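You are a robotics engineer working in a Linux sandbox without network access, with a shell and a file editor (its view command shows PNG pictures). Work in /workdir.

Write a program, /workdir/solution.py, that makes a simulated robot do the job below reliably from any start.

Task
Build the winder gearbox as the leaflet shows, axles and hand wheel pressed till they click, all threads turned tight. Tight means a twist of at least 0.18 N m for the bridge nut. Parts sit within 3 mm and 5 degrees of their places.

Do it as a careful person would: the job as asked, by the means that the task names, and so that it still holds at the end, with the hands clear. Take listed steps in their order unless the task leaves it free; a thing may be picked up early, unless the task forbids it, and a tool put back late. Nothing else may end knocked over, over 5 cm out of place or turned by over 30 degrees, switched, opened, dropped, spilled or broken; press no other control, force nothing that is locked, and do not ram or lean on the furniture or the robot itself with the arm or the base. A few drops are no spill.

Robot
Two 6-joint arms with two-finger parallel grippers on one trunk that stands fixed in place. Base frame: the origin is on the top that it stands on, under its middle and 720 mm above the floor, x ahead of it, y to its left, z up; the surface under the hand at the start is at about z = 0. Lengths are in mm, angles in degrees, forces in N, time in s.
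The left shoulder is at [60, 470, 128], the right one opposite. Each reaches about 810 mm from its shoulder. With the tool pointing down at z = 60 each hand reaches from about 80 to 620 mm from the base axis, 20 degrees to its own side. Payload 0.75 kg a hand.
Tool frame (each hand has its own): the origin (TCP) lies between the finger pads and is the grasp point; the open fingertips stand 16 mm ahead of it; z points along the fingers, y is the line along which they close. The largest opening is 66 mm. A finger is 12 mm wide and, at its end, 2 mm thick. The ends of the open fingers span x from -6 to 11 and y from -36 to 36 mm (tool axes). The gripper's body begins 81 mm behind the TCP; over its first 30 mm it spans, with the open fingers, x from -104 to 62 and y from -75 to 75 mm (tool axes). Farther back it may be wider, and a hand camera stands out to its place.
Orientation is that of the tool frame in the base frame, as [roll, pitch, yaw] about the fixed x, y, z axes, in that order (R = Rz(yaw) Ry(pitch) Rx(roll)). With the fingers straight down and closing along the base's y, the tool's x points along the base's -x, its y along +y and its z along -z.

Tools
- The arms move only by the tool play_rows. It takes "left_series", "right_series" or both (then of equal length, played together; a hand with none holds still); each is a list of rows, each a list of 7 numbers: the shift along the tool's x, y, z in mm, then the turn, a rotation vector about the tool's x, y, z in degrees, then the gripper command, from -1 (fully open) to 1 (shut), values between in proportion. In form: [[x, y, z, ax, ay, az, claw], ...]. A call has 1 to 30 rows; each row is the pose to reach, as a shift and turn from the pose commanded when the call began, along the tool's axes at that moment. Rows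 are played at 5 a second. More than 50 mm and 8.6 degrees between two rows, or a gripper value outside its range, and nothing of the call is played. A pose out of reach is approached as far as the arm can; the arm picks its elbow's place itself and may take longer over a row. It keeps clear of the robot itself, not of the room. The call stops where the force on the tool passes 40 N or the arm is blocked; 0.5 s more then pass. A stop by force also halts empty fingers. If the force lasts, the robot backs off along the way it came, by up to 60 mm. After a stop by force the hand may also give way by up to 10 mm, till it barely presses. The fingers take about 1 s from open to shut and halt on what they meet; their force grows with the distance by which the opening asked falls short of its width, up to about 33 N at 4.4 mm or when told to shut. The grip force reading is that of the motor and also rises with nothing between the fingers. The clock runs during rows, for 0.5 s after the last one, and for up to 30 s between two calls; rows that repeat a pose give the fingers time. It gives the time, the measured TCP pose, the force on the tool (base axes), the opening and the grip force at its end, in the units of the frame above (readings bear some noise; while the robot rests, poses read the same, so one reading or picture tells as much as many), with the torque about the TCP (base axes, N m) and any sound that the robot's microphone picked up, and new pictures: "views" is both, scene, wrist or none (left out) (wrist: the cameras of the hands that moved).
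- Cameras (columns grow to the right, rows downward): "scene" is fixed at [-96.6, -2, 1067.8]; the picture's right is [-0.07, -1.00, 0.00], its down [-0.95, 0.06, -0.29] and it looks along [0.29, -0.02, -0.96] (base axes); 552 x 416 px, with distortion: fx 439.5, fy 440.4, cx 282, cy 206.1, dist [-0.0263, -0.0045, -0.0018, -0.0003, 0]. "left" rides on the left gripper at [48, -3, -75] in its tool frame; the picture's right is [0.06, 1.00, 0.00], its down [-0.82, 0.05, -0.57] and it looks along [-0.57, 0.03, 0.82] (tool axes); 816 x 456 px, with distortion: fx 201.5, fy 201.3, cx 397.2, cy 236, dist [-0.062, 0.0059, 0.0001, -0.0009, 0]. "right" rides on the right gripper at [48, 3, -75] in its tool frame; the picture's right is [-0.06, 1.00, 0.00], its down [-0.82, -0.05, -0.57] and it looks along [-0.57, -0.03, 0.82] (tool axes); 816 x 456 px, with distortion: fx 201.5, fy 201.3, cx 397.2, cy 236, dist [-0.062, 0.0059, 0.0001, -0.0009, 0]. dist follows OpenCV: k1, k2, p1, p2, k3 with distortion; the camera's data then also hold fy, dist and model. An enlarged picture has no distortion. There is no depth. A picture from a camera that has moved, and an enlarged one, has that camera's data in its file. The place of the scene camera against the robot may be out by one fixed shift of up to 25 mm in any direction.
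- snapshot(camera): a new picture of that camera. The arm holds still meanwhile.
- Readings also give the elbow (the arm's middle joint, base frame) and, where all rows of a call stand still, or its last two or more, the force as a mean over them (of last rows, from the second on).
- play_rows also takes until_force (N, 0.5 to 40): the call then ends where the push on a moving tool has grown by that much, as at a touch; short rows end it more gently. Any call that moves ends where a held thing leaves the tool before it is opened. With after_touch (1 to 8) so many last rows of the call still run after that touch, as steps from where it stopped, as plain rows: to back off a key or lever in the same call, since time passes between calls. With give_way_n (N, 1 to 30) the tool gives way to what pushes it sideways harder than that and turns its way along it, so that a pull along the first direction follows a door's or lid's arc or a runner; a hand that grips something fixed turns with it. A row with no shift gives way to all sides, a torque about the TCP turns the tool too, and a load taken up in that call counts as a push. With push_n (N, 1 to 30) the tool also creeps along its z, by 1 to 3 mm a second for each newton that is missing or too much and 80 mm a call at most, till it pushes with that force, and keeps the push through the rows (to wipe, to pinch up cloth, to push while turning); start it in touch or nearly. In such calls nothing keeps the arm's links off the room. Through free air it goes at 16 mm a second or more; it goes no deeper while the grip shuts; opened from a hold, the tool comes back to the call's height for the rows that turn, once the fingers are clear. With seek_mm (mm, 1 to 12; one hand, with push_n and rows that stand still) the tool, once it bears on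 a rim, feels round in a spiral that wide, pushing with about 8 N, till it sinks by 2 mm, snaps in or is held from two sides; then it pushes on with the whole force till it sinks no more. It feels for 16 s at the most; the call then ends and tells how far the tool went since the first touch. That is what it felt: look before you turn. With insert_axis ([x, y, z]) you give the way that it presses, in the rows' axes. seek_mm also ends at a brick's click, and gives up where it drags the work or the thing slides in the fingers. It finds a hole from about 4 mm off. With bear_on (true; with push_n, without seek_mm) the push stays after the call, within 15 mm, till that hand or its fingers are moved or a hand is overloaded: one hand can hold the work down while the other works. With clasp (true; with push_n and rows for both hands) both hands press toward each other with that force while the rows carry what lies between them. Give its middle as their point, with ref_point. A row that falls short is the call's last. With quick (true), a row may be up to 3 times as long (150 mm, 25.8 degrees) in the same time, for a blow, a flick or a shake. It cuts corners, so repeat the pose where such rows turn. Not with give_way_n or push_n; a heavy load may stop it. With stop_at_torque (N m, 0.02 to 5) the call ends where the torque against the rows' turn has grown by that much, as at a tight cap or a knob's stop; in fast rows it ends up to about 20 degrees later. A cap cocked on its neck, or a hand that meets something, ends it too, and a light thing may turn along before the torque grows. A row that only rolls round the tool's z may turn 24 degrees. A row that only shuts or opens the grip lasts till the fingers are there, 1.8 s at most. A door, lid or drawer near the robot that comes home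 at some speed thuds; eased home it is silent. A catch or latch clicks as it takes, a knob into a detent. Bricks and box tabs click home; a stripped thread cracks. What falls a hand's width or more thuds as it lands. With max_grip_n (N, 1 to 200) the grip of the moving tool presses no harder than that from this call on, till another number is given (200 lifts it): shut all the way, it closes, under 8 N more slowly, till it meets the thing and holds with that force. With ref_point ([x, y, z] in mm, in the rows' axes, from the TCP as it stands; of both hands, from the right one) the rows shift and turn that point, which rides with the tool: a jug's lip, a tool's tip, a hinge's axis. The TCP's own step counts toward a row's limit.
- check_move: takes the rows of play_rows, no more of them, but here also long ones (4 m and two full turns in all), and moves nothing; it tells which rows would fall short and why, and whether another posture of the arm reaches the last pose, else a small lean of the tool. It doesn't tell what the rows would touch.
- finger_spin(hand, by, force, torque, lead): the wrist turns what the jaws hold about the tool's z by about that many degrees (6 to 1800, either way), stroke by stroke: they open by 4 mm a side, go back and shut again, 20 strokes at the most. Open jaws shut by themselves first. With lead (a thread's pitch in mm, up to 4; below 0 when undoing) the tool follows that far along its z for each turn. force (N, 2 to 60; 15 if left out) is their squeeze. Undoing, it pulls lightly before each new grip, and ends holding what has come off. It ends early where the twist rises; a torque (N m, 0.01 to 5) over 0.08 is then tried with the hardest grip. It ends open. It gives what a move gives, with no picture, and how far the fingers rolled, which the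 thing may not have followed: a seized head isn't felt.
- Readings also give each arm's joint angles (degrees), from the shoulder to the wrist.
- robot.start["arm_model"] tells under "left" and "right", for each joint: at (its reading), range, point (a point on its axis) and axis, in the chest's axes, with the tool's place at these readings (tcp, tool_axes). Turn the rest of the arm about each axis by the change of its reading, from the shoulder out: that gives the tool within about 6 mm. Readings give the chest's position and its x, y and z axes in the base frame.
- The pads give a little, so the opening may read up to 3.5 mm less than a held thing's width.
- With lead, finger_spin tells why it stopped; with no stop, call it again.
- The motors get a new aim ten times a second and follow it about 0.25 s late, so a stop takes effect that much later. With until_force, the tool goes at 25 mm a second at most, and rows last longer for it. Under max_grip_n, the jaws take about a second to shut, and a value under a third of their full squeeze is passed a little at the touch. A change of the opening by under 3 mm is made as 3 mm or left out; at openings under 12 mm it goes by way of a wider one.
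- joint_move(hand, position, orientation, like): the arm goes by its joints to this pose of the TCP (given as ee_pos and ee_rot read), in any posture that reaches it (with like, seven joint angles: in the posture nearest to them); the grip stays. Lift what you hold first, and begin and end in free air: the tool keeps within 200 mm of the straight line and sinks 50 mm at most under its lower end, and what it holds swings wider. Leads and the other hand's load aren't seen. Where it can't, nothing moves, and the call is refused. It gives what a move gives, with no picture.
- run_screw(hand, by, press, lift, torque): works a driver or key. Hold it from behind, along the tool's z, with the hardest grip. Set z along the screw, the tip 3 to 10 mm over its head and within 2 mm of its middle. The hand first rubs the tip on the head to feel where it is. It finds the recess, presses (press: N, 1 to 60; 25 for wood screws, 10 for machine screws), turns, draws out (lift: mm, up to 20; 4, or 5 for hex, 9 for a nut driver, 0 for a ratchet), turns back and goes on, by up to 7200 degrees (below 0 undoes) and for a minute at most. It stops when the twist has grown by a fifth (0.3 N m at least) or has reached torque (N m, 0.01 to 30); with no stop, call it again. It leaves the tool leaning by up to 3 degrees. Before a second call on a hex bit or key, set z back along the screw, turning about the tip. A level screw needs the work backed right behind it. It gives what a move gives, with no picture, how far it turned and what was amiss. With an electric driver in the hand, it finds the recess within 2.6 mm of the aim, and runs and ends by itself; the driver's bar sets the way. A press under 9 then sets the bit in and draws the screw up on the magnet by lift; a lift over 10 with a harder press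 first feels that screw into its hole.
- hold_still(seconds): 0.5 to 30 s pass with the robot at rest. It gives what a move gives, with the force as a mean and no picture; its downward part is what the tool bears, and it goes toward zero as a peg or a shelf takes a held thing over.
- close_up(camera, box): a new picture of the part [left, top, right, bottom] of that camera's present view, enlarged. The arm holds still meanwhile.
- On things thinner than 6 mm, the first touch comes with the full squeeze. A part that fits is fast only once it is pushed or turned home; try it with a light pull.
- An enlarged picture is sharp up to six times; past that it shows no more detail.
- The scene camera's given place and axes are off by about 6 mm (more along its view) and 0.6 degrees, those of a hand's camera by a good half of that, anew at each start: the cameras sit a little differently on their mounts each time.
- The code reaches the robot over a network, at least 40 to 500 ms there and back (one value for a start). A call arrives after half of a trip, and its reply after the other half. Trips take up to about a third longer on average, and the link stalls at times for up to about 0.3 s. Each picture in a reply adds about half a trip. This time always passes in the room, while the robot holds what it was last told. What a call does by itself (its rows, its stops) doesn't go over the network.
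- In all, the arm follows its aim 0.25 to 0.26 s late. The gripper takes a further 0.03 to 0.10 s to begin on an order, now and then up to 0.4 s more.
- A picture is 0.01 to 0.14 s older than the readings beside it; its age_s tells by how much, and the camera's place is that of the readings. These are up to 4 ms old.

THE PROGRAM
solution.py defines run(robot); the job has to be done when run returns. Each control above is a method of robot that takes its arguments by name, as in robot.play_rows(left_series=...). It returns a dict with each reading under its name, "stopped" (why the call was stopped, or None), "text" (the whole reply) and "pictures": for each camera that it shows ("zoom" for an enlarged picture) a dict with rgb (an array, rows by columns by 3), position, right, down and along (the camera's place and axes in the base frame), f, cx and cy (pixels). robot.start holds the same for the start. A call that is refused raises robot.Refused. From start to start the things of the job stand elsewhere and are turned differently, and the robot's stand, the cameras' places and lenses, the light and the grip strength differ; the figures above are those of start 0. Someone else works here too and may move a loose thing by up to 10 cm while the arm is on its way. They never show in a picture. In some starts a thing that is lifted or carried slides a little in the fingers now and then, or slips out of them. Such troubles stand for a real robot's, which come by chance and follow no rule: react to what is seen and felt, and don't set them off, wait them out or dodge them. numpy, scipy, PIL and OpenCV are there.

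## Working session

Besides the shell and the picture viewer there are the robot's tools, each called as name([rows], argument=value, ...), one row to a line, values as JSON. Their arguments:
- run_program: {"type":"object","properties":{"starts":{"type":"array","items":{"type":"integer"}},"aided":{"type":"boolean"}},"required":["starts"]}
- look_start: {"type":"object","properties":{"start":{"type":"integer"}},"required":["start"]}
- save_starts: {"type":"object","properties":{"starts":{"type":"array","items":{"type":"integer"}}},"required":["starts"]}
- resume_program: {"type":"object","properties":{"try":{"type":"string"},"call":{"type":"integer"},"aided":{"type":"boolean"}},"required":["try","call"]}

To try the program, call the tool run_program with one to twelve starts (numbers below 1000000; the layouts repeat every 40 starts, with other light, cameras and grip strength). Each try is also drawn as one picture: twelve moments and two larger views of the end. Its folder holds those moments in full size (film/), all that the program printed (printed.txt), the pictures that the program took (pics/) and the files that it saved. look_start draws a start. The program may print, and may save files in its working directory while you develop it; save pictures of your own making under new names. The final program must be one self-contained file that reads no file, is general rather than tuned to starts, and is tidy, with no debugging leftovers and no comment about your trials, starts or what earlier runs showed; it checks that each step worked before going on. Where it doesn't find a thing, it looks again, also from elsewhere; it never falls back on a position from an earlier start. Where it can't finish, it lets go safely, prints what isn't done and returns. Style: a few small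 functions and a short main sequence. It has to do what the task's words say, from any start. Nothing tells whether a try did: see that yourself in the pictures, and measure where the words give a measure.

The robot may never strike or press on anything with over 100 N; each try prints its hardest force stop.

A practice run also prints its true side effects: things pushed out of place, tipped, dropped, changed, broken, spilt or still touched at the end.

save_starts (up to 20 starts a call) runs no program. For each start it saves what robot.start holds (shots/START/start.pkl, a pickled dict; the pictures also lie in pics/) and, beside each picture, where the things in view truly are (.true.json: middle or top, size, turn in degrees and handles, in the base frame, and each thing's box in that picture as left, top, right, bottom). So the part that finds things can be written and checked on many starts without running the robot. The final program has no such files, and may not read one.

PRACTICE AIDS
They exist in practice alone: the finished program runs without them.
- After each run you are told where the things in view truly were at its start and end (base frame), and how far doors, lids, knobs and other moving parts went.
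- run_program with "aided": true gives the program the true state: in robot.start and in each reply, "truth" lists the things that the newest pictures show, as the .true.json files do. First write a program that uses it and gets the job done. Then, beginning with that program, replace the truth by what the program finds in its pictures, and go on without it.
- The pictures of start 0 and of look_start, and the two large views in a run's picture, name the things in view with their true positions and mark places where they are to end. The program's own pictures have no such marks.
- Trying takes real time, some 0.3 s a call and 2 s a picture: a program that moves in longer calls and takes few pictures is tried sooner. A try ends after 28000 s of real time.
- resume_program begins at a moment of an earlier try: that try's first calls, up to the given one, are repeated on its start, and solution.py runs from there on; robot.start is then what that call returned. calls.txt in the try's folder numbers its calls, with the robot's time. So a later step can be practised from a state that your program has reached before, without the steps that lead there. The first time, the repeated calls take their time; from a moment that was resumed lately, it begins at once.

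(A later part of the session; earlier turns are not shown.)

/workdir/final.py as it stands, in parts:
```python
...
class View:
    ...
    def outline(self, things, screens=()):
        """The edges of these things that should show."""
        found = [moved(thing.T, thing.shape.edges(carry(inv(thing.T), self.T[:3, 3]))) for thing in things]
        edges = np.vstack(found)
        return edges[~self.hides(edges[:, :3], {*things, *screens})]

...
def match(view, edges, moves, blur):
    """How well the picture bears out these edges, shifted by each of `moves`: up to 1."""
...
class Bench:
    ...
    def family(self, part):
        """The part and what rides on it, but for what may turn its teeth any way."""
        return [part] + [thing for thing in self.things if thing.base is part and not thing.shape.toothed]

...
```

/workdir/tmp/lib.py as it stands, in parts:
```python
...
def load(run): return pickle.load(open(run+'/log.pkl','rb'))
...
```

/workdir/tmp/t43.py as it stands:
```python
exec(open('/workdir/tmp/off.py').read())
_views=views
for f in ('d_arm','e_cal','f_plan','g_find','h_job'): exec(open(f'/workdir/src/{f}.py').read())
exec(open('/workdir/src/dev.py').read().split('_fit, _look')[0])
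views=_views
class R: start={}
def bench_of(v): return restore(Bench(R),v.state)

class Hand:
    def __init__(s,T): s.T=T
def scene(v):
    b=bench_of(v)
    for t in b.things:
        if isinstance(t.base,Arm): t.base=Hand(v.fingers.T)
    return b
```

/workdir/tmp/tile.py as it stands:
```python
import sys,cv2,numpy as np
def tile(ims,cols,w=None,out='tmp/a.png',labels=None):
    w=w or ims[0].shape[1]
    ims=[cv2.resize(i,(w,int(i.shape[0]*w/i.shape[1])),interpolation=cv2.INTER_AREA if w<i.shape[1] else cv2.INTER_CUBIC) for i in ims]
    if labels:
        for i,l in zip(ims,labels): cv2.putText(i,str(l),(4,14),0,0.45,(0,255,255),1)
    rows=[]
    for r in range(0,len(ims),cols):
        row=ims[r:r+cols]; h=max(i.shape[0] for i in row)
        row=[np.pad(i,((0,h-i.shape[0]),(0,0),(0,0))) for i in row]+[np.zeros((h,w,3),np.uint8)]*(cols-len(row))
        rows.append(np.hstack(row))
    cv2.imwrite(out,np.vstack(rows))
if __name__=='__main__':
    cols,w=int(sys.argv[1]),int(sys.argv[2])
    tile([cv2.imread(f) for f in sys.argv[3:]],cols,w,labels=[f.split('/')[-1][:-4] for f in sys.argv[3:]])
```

```bash
cd /workdir && for s in 28 22; do echo == $s; grep "found\|confirm\|TROUBLE" runs/088_start$s/out.txt | head -48 | cut -c1-150; done; python3 - <<'EOF'
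import pickle
T=pickle.load(open('/workdir/tmp/allt.pkl','rb'))
for s in (28,22): print(s,[ (x['name'],x['centre'][:2]) for x in T[s]])
for s in range(40):
    t=T[s]; sp=[x['centre'][0] for x in t if 'spacer' in x['name']]; o=[x['centre'][0] for x in t if 'spacer' not in x['name']]
    print(s,max(sp) if sp else None,max(o), end=' | ')
EOF
```

```text
== 28
[57] found rack 0.55 [353.37 270.51   0.  ] 90.40
[57] found bridge 0.70 [386.84  22.03  12.  ] -96.30
[57] found double gear 0.49 [ 301.78 -340.77    0.  ] 18.75
[57] found double gear 0.40 [ 313.8  -250.52    0.  ] 15.00
[57] found double gear 0.39 [ 404.5  -222.79    0.  ] 18.75
[57] found output gear 0.52 [ 208.7  -364.52    0.  ] 11.25
[57] found hand wheel 0.46 [ 387.41 -326.8     0.  ] 0.00
[57] found input gear 0.40 [ 74.26 -85.44   0.  ] 15.00
[57] found pillar 0.54 [306.14 265.32   0.  ] 0.00
[57] found pillar 0.48 [123.6  80.5   0. ] 0.00
[57] found nut 0.65 [213.76 176.33   0.  ] 22.50
[57] found nut 0.59 [169.32 107.52   0.  ] 0.00
[57] found long spacer 0.55 [161.26 364.58   0.  ] 0.00
[63] confirm [162.51 364.56   0.41]
[63] found medium spacer 0.60 [358.27 437.17   0.  ] 0.00
[63] found medium spacer 0.53 [195.33 257.46   0.  ] 0.00
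[67] confirm [197.57 257.52  -9.04]
[67] found medium spacer 0.50 [199.01 257.87   0.  ] 0.00
[71] confirm [197.45 257.12  -9.9 ]
[71] found medium spacer 0.49 [193.56 253.62   0.  ] 0.00
[75] confirm [197.57 257.34  -9.38]
[75] found medium spacer 0.48 [199.23 253.01   0.  ] 0.00
[79] confirm [197.37 257.16  -9.55]
[79] found medium spacer 0.30 [236.61 347.17   0.  ] 0.00
[81] found medium spacer 0.28 [199.97 263.97   0.  ] 0.00
[85] confirm [197.34 257.64  -9.13]
[85] found medium spacer 0.28 [236.67 357.67   0.  ] 0.00
[87] found medium spacer 0.26 [228.33 345.96   0.  ] 0.00
[91] found medium spacer 0.20 [235.81 408.67   0.  ] 0.00
[95] confirm [234.97 413.49 -16.6 ]
[95] found medium spacer 0.20 [235.93 337.71   0.  ] 0.00
[97] found medium spacer 0.19 [226.56 337.52   0.  ] 0.00
[99] found medium spacer 0.17 [310.27 660.77   0.  ] 0.00
[102] found medium spacer 0.17 [235.97 417.67   0.  ] 0.00
[104] found medium spacer 0.16 [226.83 406.76   0.  ] 0.00
[106] found medium spacer 0.16 [309.47 713.87   0.  ] 0.00
[109] found short spacer 0.71 [197.26 257.36   0.  ] 0.00
[114] confirm [197.69 257.23  -0.05]
[291] TROUBLE the medium spacer is not to be seen
[316] found rack 0.65 [354.02 269.77   0.  ] 91.00
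[316] found bridge 0.40 [388.3   22.49  12.  ] -96.30
[316] found double gear 0.46 [ 302.09 -338.38    0.  ] 18.75
[316] found double gear 0.35 [ 404.6 -222.5    0. ] 18.75
[316] found double gear 0.28 [ 315.3 -249.6    0. ] 15.00
[316] found output gear 0.48 [ 209.79 -361.58    0.  ] 11.25
[316] found hand wheel 0.40 [ 389.07 -323.37    0.  ] 0.00
[316] found input gear 0.38 [ 73.04 -85.22   0.  ] 0.00
[316] found pillar 0.61 [306.63 265.7    0.  ] 0.00
== 22
[58] found rack 0.51 [397.28 267.77   0.  ] 89.70
[58] found bridge 0.56 [388.96 -24.61  12.  ] -91.70
[58] found double gear 0.21 [ 393.8  -214.53    0.  ] 22.50
[58] found double gear 0.21 [ 138.31 -354.76    0.  ] 11.25
[62] confirm [ 141.1  -355.32   -2.4 ]
[62] found double gear 0.20 [ 236.92 -379.59    0.  ] 7.50
[66] confirm [ 238.73 -381.98   -0.62]
[66] found double gear 0.12 [ 399.82 -215.99    0.  ] 7.50
[66] found output gear 0.28 [ 214.08 -209.9     0.  ] 3.75
[66] found hand wheel 0.40 [ 294.08 -183.88    0.  ] 0.00
[66] found input gear 0.19 [ 304.5  -248.93    0.  ] 7.50
[70] confirm [ 309.4  -250.25    0.98]
[70] found pillar 0.57 [305.81 250.5    0.  ] 0.00
[70] found pillar 0.39 [247.31 255.8    0.  ] 0.00
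[70] found nut 0.63 [245.86 348.67   0.  ] 15.00
[70] found nut 0.48 [257.08 450.68   0.  ] 15.00
[70] found long spacer 0.57 [ 73.01 273.52   0.  ] 0.00
[76] confirm [ 72.65 273.89   0.16]
[76] found medium spacer 0.67 [310.75 341.99   0.  ] 0.00
[80] confirm [309.99 341.94   0.09]
[80] found short spacer 0.62 [ 58.71 179.02   0.  ] 0.00
[84] confirm [ 58.79 178.86  -0.78]
[486] TROUBLE loose
[511] TROUBLE the double gear is not to be seen
[539] found rack 0.72 [396.46 271.3    0.  ] -91.70
[539] found bridge 0.31 [388.25 -24.3   12.  ] -91.70
[539] found double gear 0.21 [ 394.97 -214.6     0.  ] 22.50
[543] confirm [ 396.97 -211.57    1.45]
[543] found output gear 0.25 [ 221.67 -210.33    0.  ] 3.75
[543] found hand wheel 0.23 [ 295.96 -184.66    0.  ] 0.00
[543] found pillar 0.50 [247.13 255.34   0.  ] 0.00
[543] found pillar 0.40 [304.83 250.94   0.  ] 0.00
[543] found nut 0.61 [245.35 348.31   0.  ] 15.00
[543] found nut 0.61 [256.81 451.17   0.  ] 15.00
[777] TROUBLE the bridge does not go on
[811] found rack 0.65 [397.51 270.99   0.  ] -92.00
[811] found bridge 0.51 [392.96 -21.48  12.  ] -91.70
[811] found hand wheel 0.51 [ 292.86 -183.74    0.  ] 0.00
[811] found nut 0.64 [258.73 449.79   0.  ] 15.00
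[811] found nut 0.62 [246.03 347.78   0.  ] 15.00
[928] TROUBLE the bridge does not go on
[962] found rack 0.71 [397.54 270.9    0.  ] -91.70
[962] found bridge 0.53 [390.74 -21.22  12.  ] -91.00
[962] found hand wheel 0.38 [ 300.92 -185.91    0.  ] 0.00
[962] found nut 0.63 [245.93 348.81   0.  ] 15.00
[962] found nut 0.54 [257.14 450.57   0.  ] 15.00
[1088] TROUBLE the bridge does not go on
[1122] found rack 0.71 [397.49 270.93   0.  ] 88.30
28 [('gearbox bed', [281.0, -25.0]), ('short spacer', [193.0, 257.0]), ('medium spacer', [355.0, 435.0]), ('long spacer', [159.0, 364.0]), ('input gear', [67.0, -85.0]), ('double gear', [397.0, -225.0]), ('double gear', [293.0, -342.0]), ('double gear', [308.0, -251.0]), ('output gear', [201.0, -364.0]), ('pillar', [303.0, 264.0]), ('pillar', [119.0, 80.0]), ('gearbox bridge', [382.0, 20.0]), ('gear axle', [351.0, 345.0]), ('gear axle', [350.0, 307.0]), ('gear axle', [350.0, 269.0]), ('gear axle', [350.0, 231.0])]
22 [('gearbox bed', [277.0, 54.0]), ('short spacer', [66.0, 174.0]), ('medium spacer', [318.0, 338.0]), ('input gear', [312.0, -256.0]), ('double gear', [400.0, -220.0]), ('double gear', [140.0, -356.0]), ('double gear', [238.0, -386.0]), ('output gear', [221.0, -211.0]), ('pillar', [314.0, 246.0]), ('pillar', [256.0, 251.0]), ('gearbox bridge', [398.0, -28.0]), ('gear axle', [405.0, 341.0]), ('gear axle', [405.0, 303.0]), ('gear axle', [405.0, 265.0]), ('gear axle', [405.0, 227.0]), ('gear axle', [405.0, 189.0])]
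0 298.0 355.0 | 1 239.0 400.0 | 2 358.0 405.0 | 3 314.0 385.0 | 4 253.0 355.0 | 5 372.0 402.0 | 6 261.0 350.0 | 7 233.0 403.0 | 8 324.0 403.0 | 9 154.0 343.0 | 10 288.0 406.0 | 11 166.0 385.0 | 12 279.0 341.0 | 13 337.0 356.0 | 14 320.0 382.0 | 15 333.0 408.0 | 16 325.0 405.0 | 17 286.0 393.0 | 18 335.0 407.0 | 19 176.0 373.0 | 20 237.0 415.0 | 21 396.0 404.0 | 22 318.0 405.0 | 23 291.0 393.0 | 24 309.0 391.0 | 25 294.0 351.0 | 26 324.0 372.0 | 27 273.0 346.0 | 28 355.0 397.0 | 29 365.0 380.0 | 30 319.0 403.0 | 31 256.0 405.0 | 32 356.0 405.0 | 33 246.0 402.0 | 34 254.0 406.0 | 35 204.0 405.0 | 36 255.0 400.0 | 37 387.0 397.0 | 38 332.0 405.0 | 39 364.0 347.0 | 
```

```bash
cd /workdir && sed -n 69,235p runs/088_start32/out.txt | grep -v "coax\|centre" | cut -c1-150; cd runs/088_start32; python3 ../../tmp/tile.py 2 1000 m113_settle.jpg m121_held.jpg m121_see_bed.jpg m130_held.jpg
```

```text
[107] move axle [407.56 185.95   6.  ] 3.17 left (-8, 45, 225) True
[110] unhindered 6 0
[111]   fit settle 247 0.84 [-0.42 -0.99 -1.12 -1.06]
[111]   fit settle 114 0.92 [-0.54 -0.21 -0.22 -0.08]
[113]   fit settle 169 0.94 [ 0.22  1.13 -0.51  0.65]
[113]   fit settle 114 0.92 [ 0.77  0.01 -0.19  0.01]
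[115] gripped 4.50 [ 1.54  0.84 24.87]
[117] ===== held t 302.10
[121]   fit see_held 127 0.47 [-0.25  0.15  0.02  0.  ]
[121] held 0.41 0.37 [-0.07  3.06 -0.01] [3.51 0.07 2.13]
[121]   fit see_bed 344 0.64 [ 0.43 -1.3  -0.13 -0.01]
[121]   bed 0.82
[123] enter [ 0.29 -0.68  8.11 -0.35  0.55] F [-0.8, 0.7, 7.2] w 4.50
[130]   fit see_held 124 0.59 [ 0.07 -0.18 -0.02 -0.  ]
[130] held 0.28 0.32 [ 0.07 -0.11  0.01] [0.17 0.08 0.03]
[130]   fit see_bed 386 0.68 [ 0.24  0.13 -0.14 -0.03]
[130]   bed 0.78
[136] enter [ 1.5  -0.26  8.31 -0.56  0.09] F [-4.4, 9.6, 2.8] w 4.50
[143]   fit see_held 128 0.55 [ 0.1  -0.12 -0.01 -0.  ]
[143] held 0.21 0.24 [ 0.05 -0.07  0.01] [0.16 0.02 0.03]
[143]   fit see_bed 423 0.72 [-0.24  0.   -0.14  0.02]
[143]   bed 0.78
[147] enter [-0.51  0.96  7.99  0.02  0.47] F [-4.4, 8.3, 5.5] w 4.50
[154]   fit see_held 128 0.54 [ 0.06  0.04 -0.   -0.  ]
[154] held 0.25 0.25 [ 0.07 -0.02  0.01] [ 0.02 -0.07  0.  ]
[154]   fit see_bed 414 0.75 [ 0.08  0.08 -0.09  0.  ]
[154]   bed 0.77
[162] enter [ 1.04 -0.86  8.08  0.65  0.44] F [-2.1, 3.3, 6.0] w 4.50
[169]   fit see_held 149 0.34 [ 0.12 -0.19 -0.01 -0.  ]
[169] held 0.28 0.30 [-0.02 -0.06 -0.  ] [3.71 0.05 1.03]
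[169]   fit see_bed 372 0.68 [-0.13  0.17 -0.08 -0.01]
[169]   bed 0.81
[179] enter [-0.89 -1.93  7.63 -1.28  0.61] F [-1.8, 1.5, 5.4] w 4.50
[186]   fit see_held 147 0.32 [ 0.13  0.04 -0.   -0.  ]
[186] held 0.17 0.20 [-0.04 -0.01 -0.  ] [-0.43 -0.12  0.01]
[186]   fit see_bed 436 0.75 [ 0.31 -0.41 -0.03  0.03]
[186]   bed 0.80
[196] enter [0.12 1.36 7.34 0.05 0.05] F [-4.8, 10.3, 3.8] w 4.50
[203]   fit see_held 147 0.28 [ 0.03 -0.06 -0.    0.  ]
[203] held 0.13 0.14 [-0.   -0.02 -0.  ] [0.06 0.02 0.01]
[203]   fit see_bed 430 0.75 [-0.2   0.21  0.06  0.05]
[203]   bed 0.79
[213] enter [-3.    0.87  7.09 -0.06  0.07] F [-2.1, 5.3, 5.8] w 4.50
[215]   fit see_held 147 0.34 [-0.04 -0.02  0.01  0.  ]
[215] held 0.19 0.18 [ 0.    0.01 -0.  ] [-0.01  0.04 -0.01]
[215]   fit see_bed 411 0.71 [ 0.09 -0.07 -0.02 -0.07]
[215]   bed 0.78
[224] enter [ 1.64 -2.3   7.08  0.19  0.62] F [-2.3, 5.6, 3.3] w 4.50
[231]   fit see_held 113 0.39 [ 0.25 -0.28 -0.03 -0.01]
[231] held 0.31 0.12 [ 0.04 -0.09  0.01] [-6.63  0.02 -1.94]
[231]   fit see_bed 446 0.75 [-0.03  0.16 -0.02  0.04]
[231]   bed 0.80
[235] enter [-2.2   2.31  8.46  0.17 -0.18] F [-1.8, 4.6, 8.1] w 4.50
[237]   fit see_held 115 0.59 [-0.1   0.11  0.01 -0.  ]
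[237] held 0.31 0.26 [ 0.09 -2.95  0.02] [ 0.01 -0.01  0.75]
[237]   fit see_bed 379 0.73 [-0.02 -0.15  0.02  0.04]
[237]   bed 0.80
[245] enter [ 1.1  -4.24  7.79 -0.6   0.41] F [-4.9, 8.2, 5.2] w 4.50
[245] SLIP? the axle does not go on 4.50
[245] TROUBLE the axle does not go on
[259] ===== Step(name='axle', x=-72.7, z=6.0, entry=16.0) t 525.80
[259] ===== held t 525.80
[264]   fit see_held 116 0.59 [ 0.04  0.04  0.   -0.  ]
[264] held 0.32 0.32 [0.09 0.02 0.01] [ 0.   -0.05 -0.  ]
[264]   fit see_bed 373 0.72 [-0.31  0.16  0.   -0.12]
[264]   bed 0.83
[267] enter [ 0.74 -1.21  4.37 -0.47  0.43] F [-3.5, 6.8, 1.3] w 4.50
[268] down [ 0.79 -0.91 -1.15 -0.03 -0.12] F [5.5, -14.5, 1.2] w 4.50
[269]   bear 2.98 [-0.02 -0.02  0.06  0.03 -0.14 -0.03] [2.4, -3.8, 6.1] [0.08, 0.17, -0.09] [ 0.51  0.05 26.71]
[270]   bear 6.17 [-0.02  0.04 -0.04  0.    0.01 -0.02] [1.9, -4.2, 8.5] [0.08, -0.02, 0.02] [ 0.41 -0.15 26.61]
[271]   bear 8.85 [-0.01 -0.1   0.22  0.03 -0.22 -0.01] [-2.6, 6.7, 10.1] [-0.27, -0.02, -0.03] [ 0.32  0.03 26.42]
[272] heard: snap
[272]   bear 12.70 [ 0.09  0.21 -0.21  0.    0.31 -0.01] [-1.4, 2.5, 12.1] [-0.2, -0.06, -0.01] [ 0.9   0.71 25.48]
[272] click True 12.70 [-1.4, 2.5, 12.1] [ 0.9   0.71 25.48]
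[276]   fit see_bed 553 0.68 [ 0.26  0.14 -0.05  0.1 ]
[276]   bed 0.78
[276] seated 1.63
[276] ===== Step(name='axle', x=-36.35, z=6.0, entry=16.0) t 557.00
[276] move axle [408.42 224.78   4.37] 3.15 left (0, 0, 105) True
```

View /workdir/tmp/a.png

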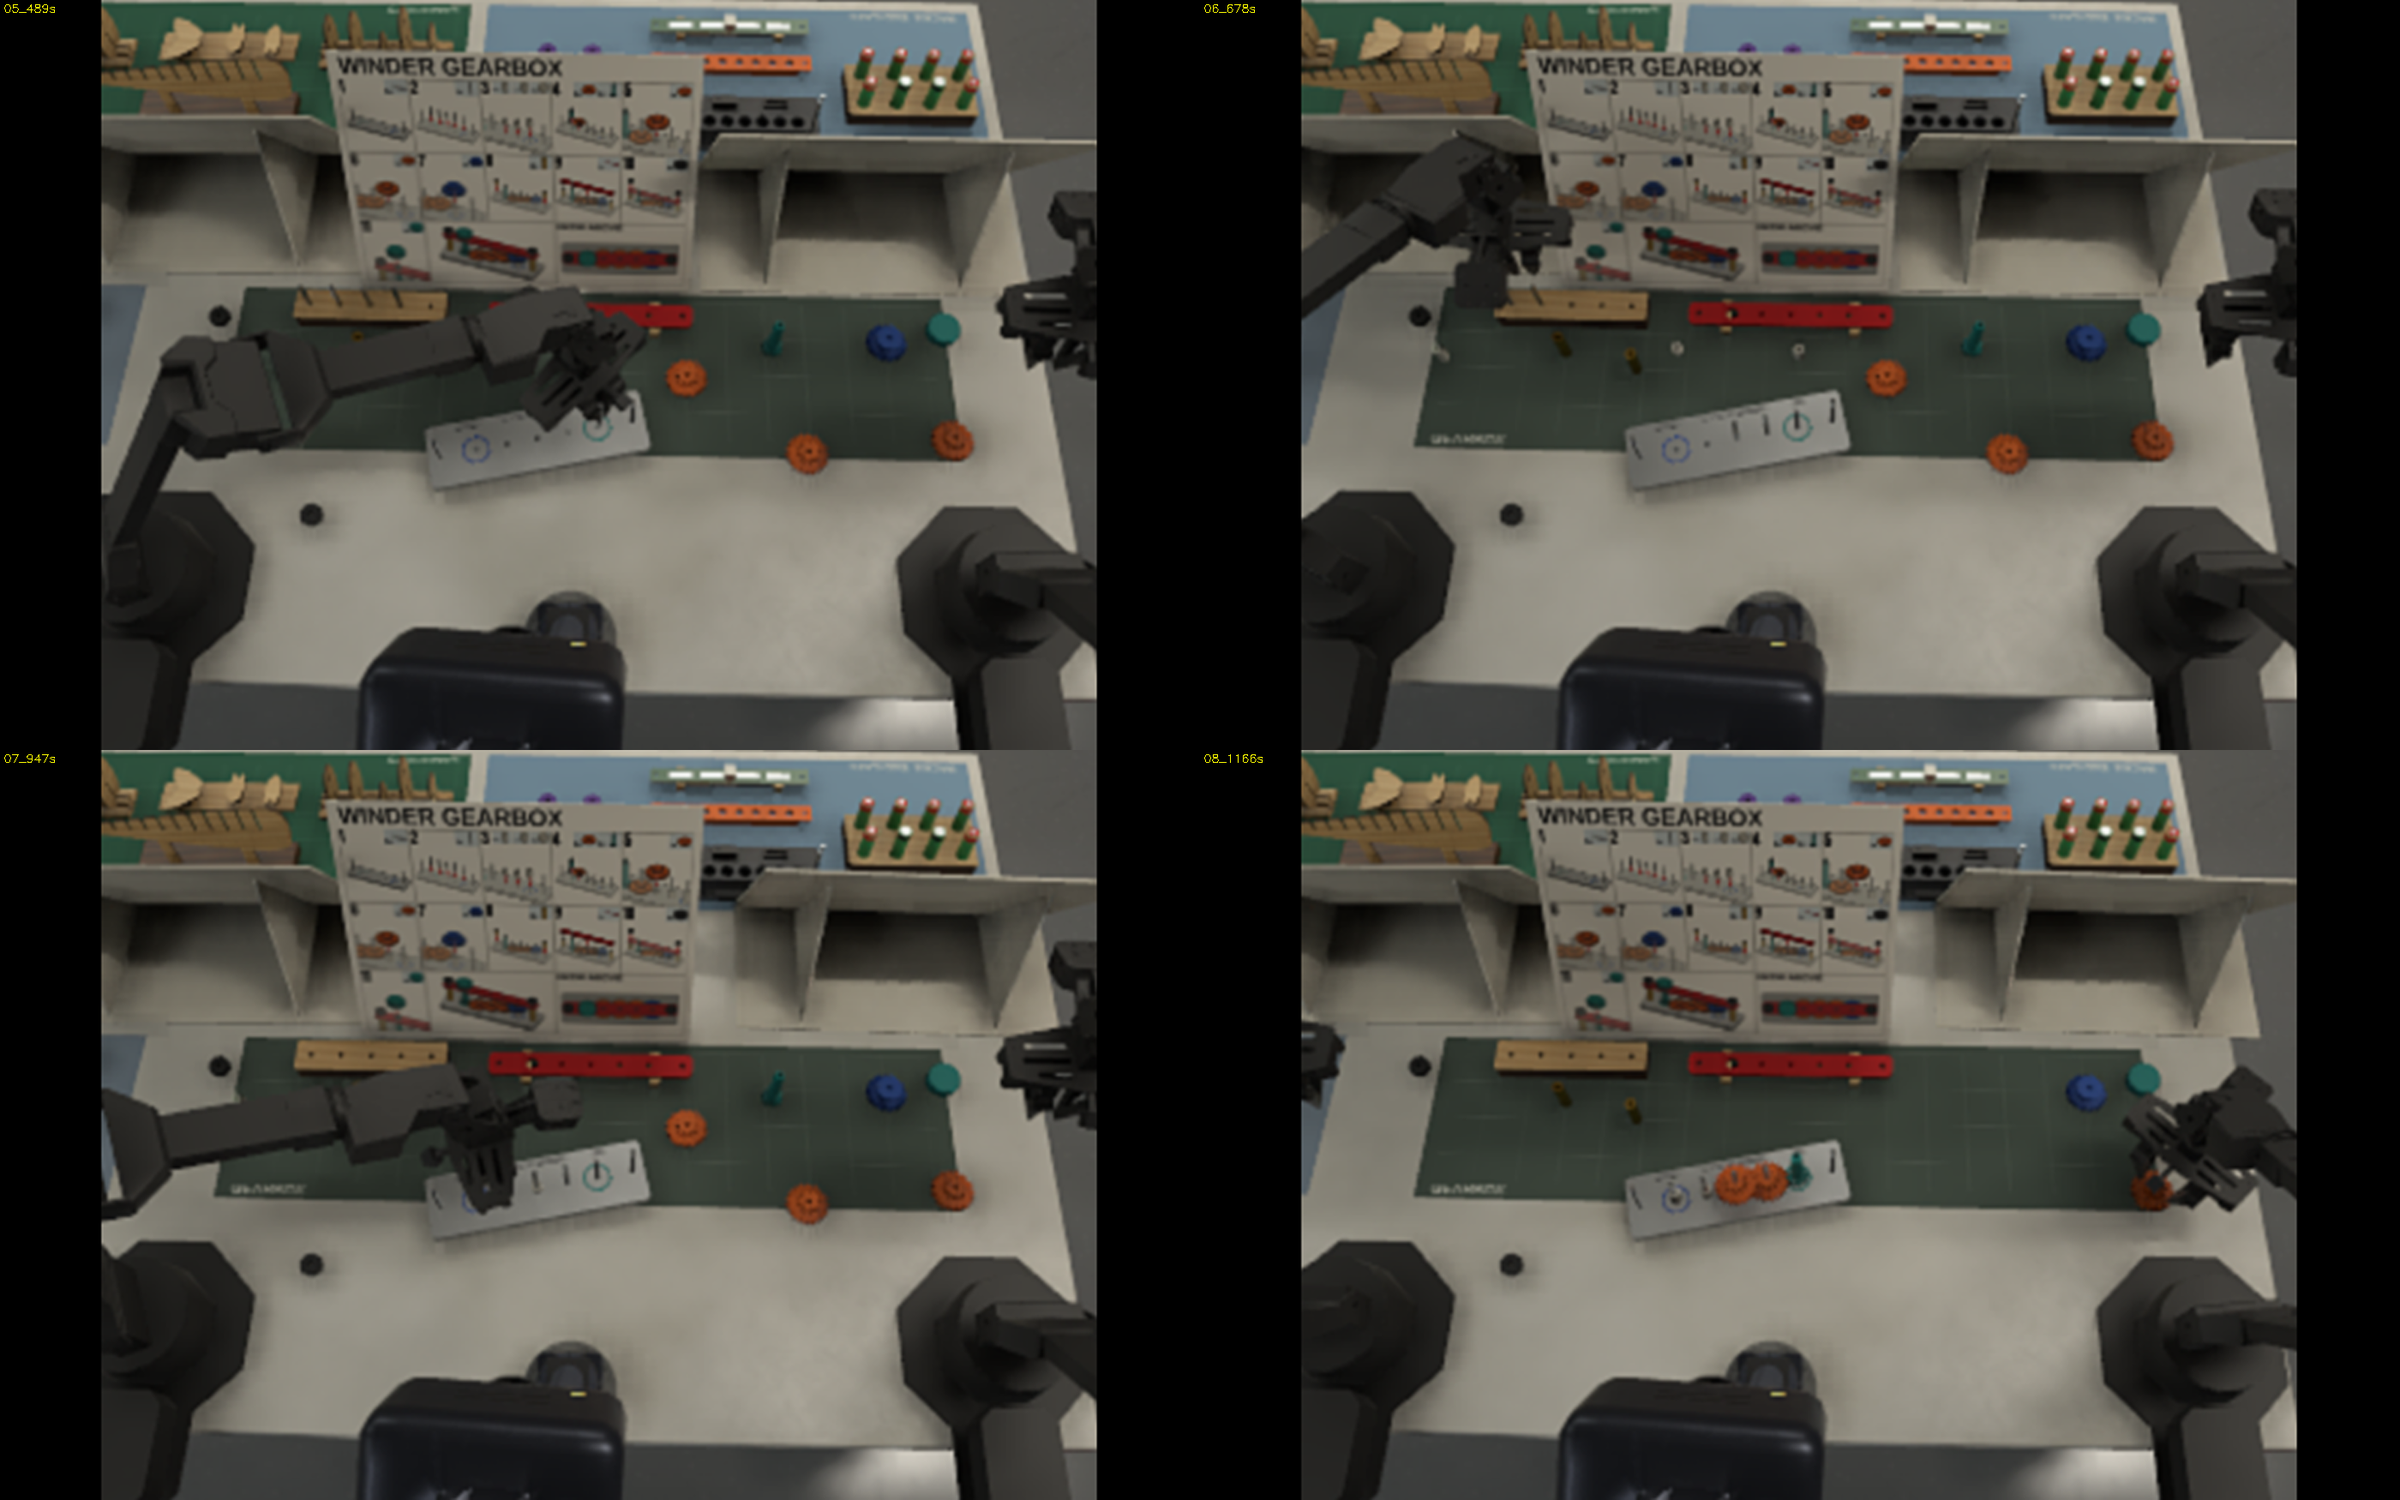

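```bash
cd /workdir && R=runs/088_start32; python3 tmp/tile.py 2 800 $R/m113_settle.jpg $R/m121_held.jpg $R/m130_held.jpg $R/m169_held.jpg $R/m237_held.jpg $R/m264_held.jpg
```

```text
(no output)
```

View /workdir/tmp/a.png

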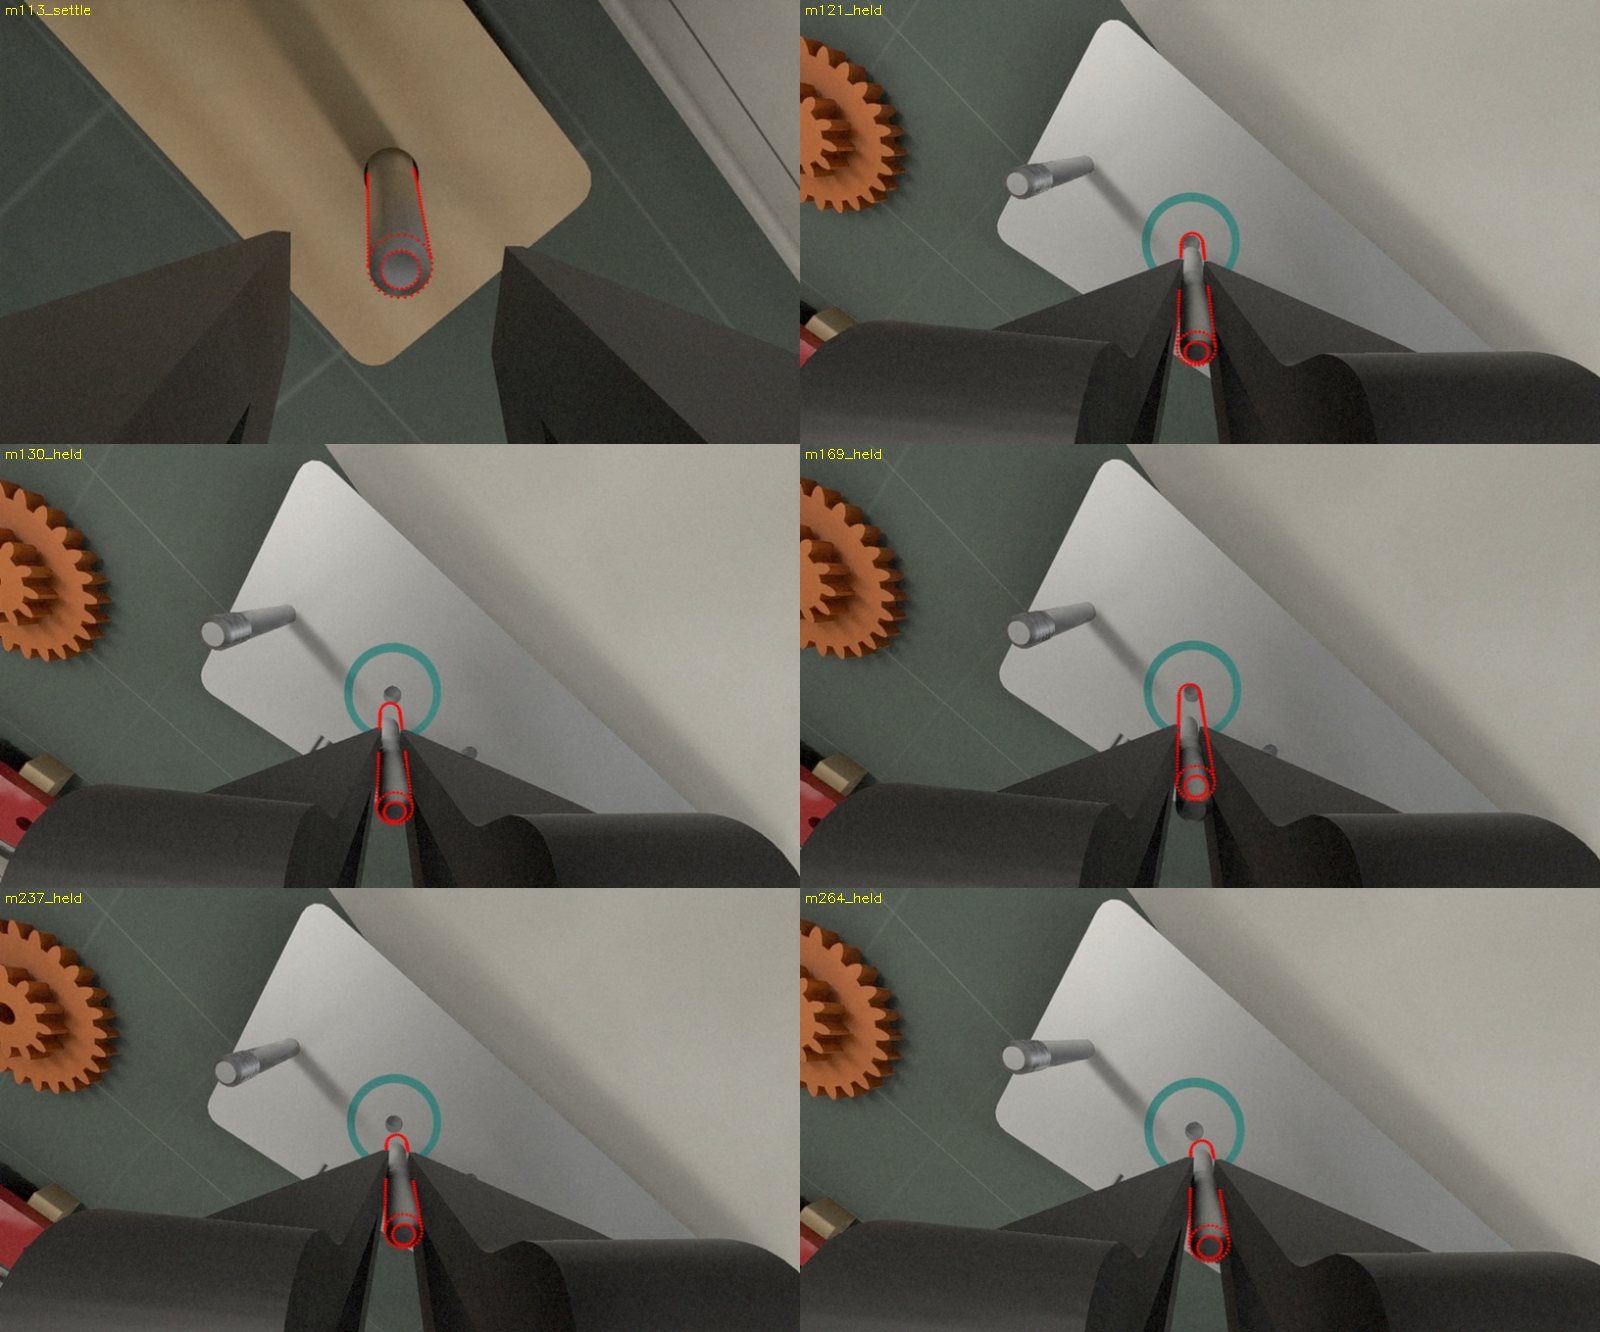

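```bash
cd /workdir && cat > tmp/t130.py <<'EOF'
exec(open('/workdir/tmp/t43.py').read())
import sys
for r in ('088_start22','088_start27','088_start28','088_start30','088_start31','088_start32','088_start12'):
  n=0
  for v in views(r):
    if v.who!='line_up': continue
    b=scene(v); part=[t for t in b.things if isinstance(t.base,Hand)]
    if not part or part[0].name!='bridge': continue
    n+=1
    if n>2: break
    bed=b.bed
    e=v.outline(b.family(bed),b.things); e2=v.outline(b.family(bed))
    xs=np.arange(-12,13,2)
    for ee in (e,e2):
        mv=np.array([(x,y,0) for x in xs for y in np.arange(-4,4.1,.5)])@bed.T[:3,:3].T
        s=match(v,ee,mv,0.5).reshape(len(xs),-1)
        print(r,v.n,len(ee),s.max(1), s.argmax(1)[6]*.5-4)
EOF
python3 tmp/t130.py
```

```text
088_start22 671 111 [0.85 0.87 0.89 0.89 0.92 0.93 0.95 0.95 0.94 0.93 0.91 0.91 0.9 ] -3.0
088_start22 671 1676 [0.03 0.07 0.06 0.05 0.04 0.04 0.04 0.05 0.04 0.08 0.08 0.05 0.06] -3.0
088_start22 685 109 [0.83 0.85 0.87 0.89 0.91 0.92 0.96 0.96 0.94 0.93 0.92 0.91 0.89] -3.0
088_start22 685 1676 [0.05 0.05 0.05 0.03 0.05 0.05 0.04 0.05 0.06 0.08 0.09 0.08 0.06] -2.5
088_start27 515 114 [0.88 0.91 0.92 0.93 0.95 0.96 0.98 0.97 0.95 0.93 0.9  0.87 0.85] -0.5
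088_start27 515 1642 [ 0.06  0.09  0.1   0.16  0.11  0.07  0.09  0.1   0.08  0.08  0.06  0.02 -0.01] 0.0
088_start28 638 109 [0.87 0.89 0.9  0.93 0.94 0.96 0.97 0.95 0.92 0.91 0.89 0.87 0.86] -0.5
088_start28 638 1635 [0.09 0.07 0.04 0.06 0.11 0.13 0.11 0.09 0.04 0.04 0.06 0.06 0.09] -0.5
088_start30 566 106 [0.84 0.87 0.9  0.92 0.95 0.96 0.98 0.98 0.96 0.95 0.93 0.91 0.89] -1.0
088_start30 566 1662 [0.07 0.08 0.06 0.03 0.03 0.07 0.1  0.08 0.09 0.09 0.07 0.11 0.11] -1.0
088_start31 602 105 [0.87 0.88 0.89 0.92 0.94 0.96 0.98 0.97 0.95 0.92 0.91 0.9  0.87] 0.0
088_start31 602 1673 [0.03 0.03 0.07 0.09 0.06 0.05 0.03 0.05 0.06 0.06 0.06 0.08 0.07] 1.0
088_start32 735 124 [0.72 0.74 0.76 0.78 0.79 0.81 0.84 0.84 0.81 0.8  0.8  0.77 0.77] -0.5
088_start32 735 1766 [0.08 0.09 0.09 0.07 0.06 0.07 0.09 0.08 0.08 0.08 0.11 0.1  0.09] 0.0
088_start12 665 119 [0.79 0.83 0.85 0.87 0.89 0.9  0.91 0.88 0.88 0.86 0.83 0.82 0.79] -0.5
088_start12 665 1657 [ 0.04  0.04  0.06  0.06  0.1   0.1   0.08  0.03 -0.    0.03  0.05  0.06  0.05] -0.5
```

```bash
cd /workdir && awk -F'[][]' '$2>=345 && $2<=380 || $2>=585 && $2<=600 || $2>=650&&$2<=680 || $2>=925 && $2<=1012' runs/088_start12/out.txt | grep -v "  fit\|centre\|bear" | cut -c1-190
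```

```text
[346] enter [ 1.25 -0.86 46.36  0.5  -1.46] F [-2.0, 4.9, 0.3] w 13.50
[347] held 0.56 0.56 [  0.07  -0.09 -22.6 ] [ 0.03 -0.02 -0.01]
[351]   bed 0.70
[351] seated 0.65
[351] ===== Step(name='double gear', x=-36.35, z=16, entry=70) t 653.10
[351] move double gear [ 251.22 -192.68    0.  ] 1.86 right (8, 240, 255) True
[355] unhindered 6 0
[360] gripped 26.10 [-0.23  1.03 11.81]
[362] ===== held t 672.80
[365] held 0.66 0.65 [ 0.02 -0.06 -0.08] [-0.12 -0.11 -0.02]
[365]   bed 0.71
[370] heard: pop
[370] enter [-1.02 -0.82 46.37 -1.41  0.8 ] F [-3.8, -15.3, -2.2] w 26.10
[371] heard: pop
[371] down [ 0.14  0.79  8.41  0.21 -0.31] F [0.3, 5.8, 13.8] w 26.10
[373] again [ 0.41 -0.73  0.42  0.17 -0.14] F [0.2, -0.3, 7.8] w 26.10
[377]   bed 0.69
[377] seated 0.56
[377] ===== click t 696.60
[377] press axle -36.35 left 105
[588]   bed 0.80
[588] seated 0.83
[588] ===== Step(name='pillar', x=115.0, z=16, entry=78) t 1045.90
[588] move pillar [123.26 372.45   0.  ] 13.43 left (-16, 120, 255) True
[595] unhindered 3 0
[597] TROUBLE the left arm does not reach
[652]   bed 0.76
[652] seated 0.77
[652] ===== Step(name='bridge', x=0, z=64, entry=78) t 1193.80
[652] move bridge [315.28  33.98  12.  ] 0.06 left (0, np.float64(105.3), np.float64(86.67984959652968)) True
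[655] unhindered 6 0
[660] gripped 29.40 [-0.33  0.14  0.72]
[662] ===== held t 1212.40
[665] held 0.90 0.90 [-0.    0.   -0.03] [ 0.09 -0.06  0.04]
[665]   bed 0.89
[667] enter [-1.51  0.15  6.92 -0.64  1.45] F [-2.5, 7.4, -0.5] w 29.40
[668] heard: pop
[668] down [-1.49 -0.2   0.48  0.25 -0.16] F [5.0, -11.7, -0.3] w 29.40
[672]   bed 0.75
[672] seated 0.77
[672] ===== click t 1226.10
[672] press axle 0.00 left 105
[674]   bed 0.91
[674] leaning [ 0.4 -0.4  0. ]
[928]   bed 0.88
[928] seated 0.83
[928] ===== Step(name='nut', x=115.0, z=70, entry=78) t 1675.50
[928] move nut [ 86.8  140.94   0.  ] 2.07 left (0, 90, 105) True
[930] unhindered 6 0
[935] gripped 25.10 [0.06 3.39 6.93]
[937] ===== held t 1689.60
[940] held 0.73 0.68 [ 0.01 -0.03 -0.78] [ 0.17  0.01 -0.01]
[940]   bed 0.90
[949] gauge [ 4.43 -0.83  9.78  0.98 -0.16] F [-3.1, 16.2, 3.6] w 25.10
[959] enter [ 0.36  0.47  5.78  2.17 -0.24] F [-5.3, 19.2, 0.3] w 25.10
[959] ===== tighten t 1718.90
[961] turned 150.89 [-1.7   0.19 -4.82] [4.4, -16.9, 7.8] 0.17
[967] turned 450.20 [-2.09  0.59 -3.44] [-2.8, 8.9, 0.0] 0.18
[973] turned 749.41 [-1.81 -1.71  4.55] [3.6, -15.9, 1.7] 0.14
[979] turned 1048.57 [-0.9  -1.76  5.58] [-5.3, 21.6, -3.4] 0.18
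[985] turned 1347.40 [-1.02 -2.62  6.88] [4.5, -18.1, 3.2] 0.12
[991] turned 1646.28 [-2.32 -1.33  4.65] [0.5, -7.0, 0.2] 0.15
[997] turned 1945.24 [-1.91 -1.84  3.47] [0.7, -5.9, 5.3] 0.19
[1006] STOP stopped in row 3 (left hand): the held thing left the tool; the commanded pose is now the measured one
[1010]   bed 0.28
[1010] TROUBLE the bed is not where it was
```

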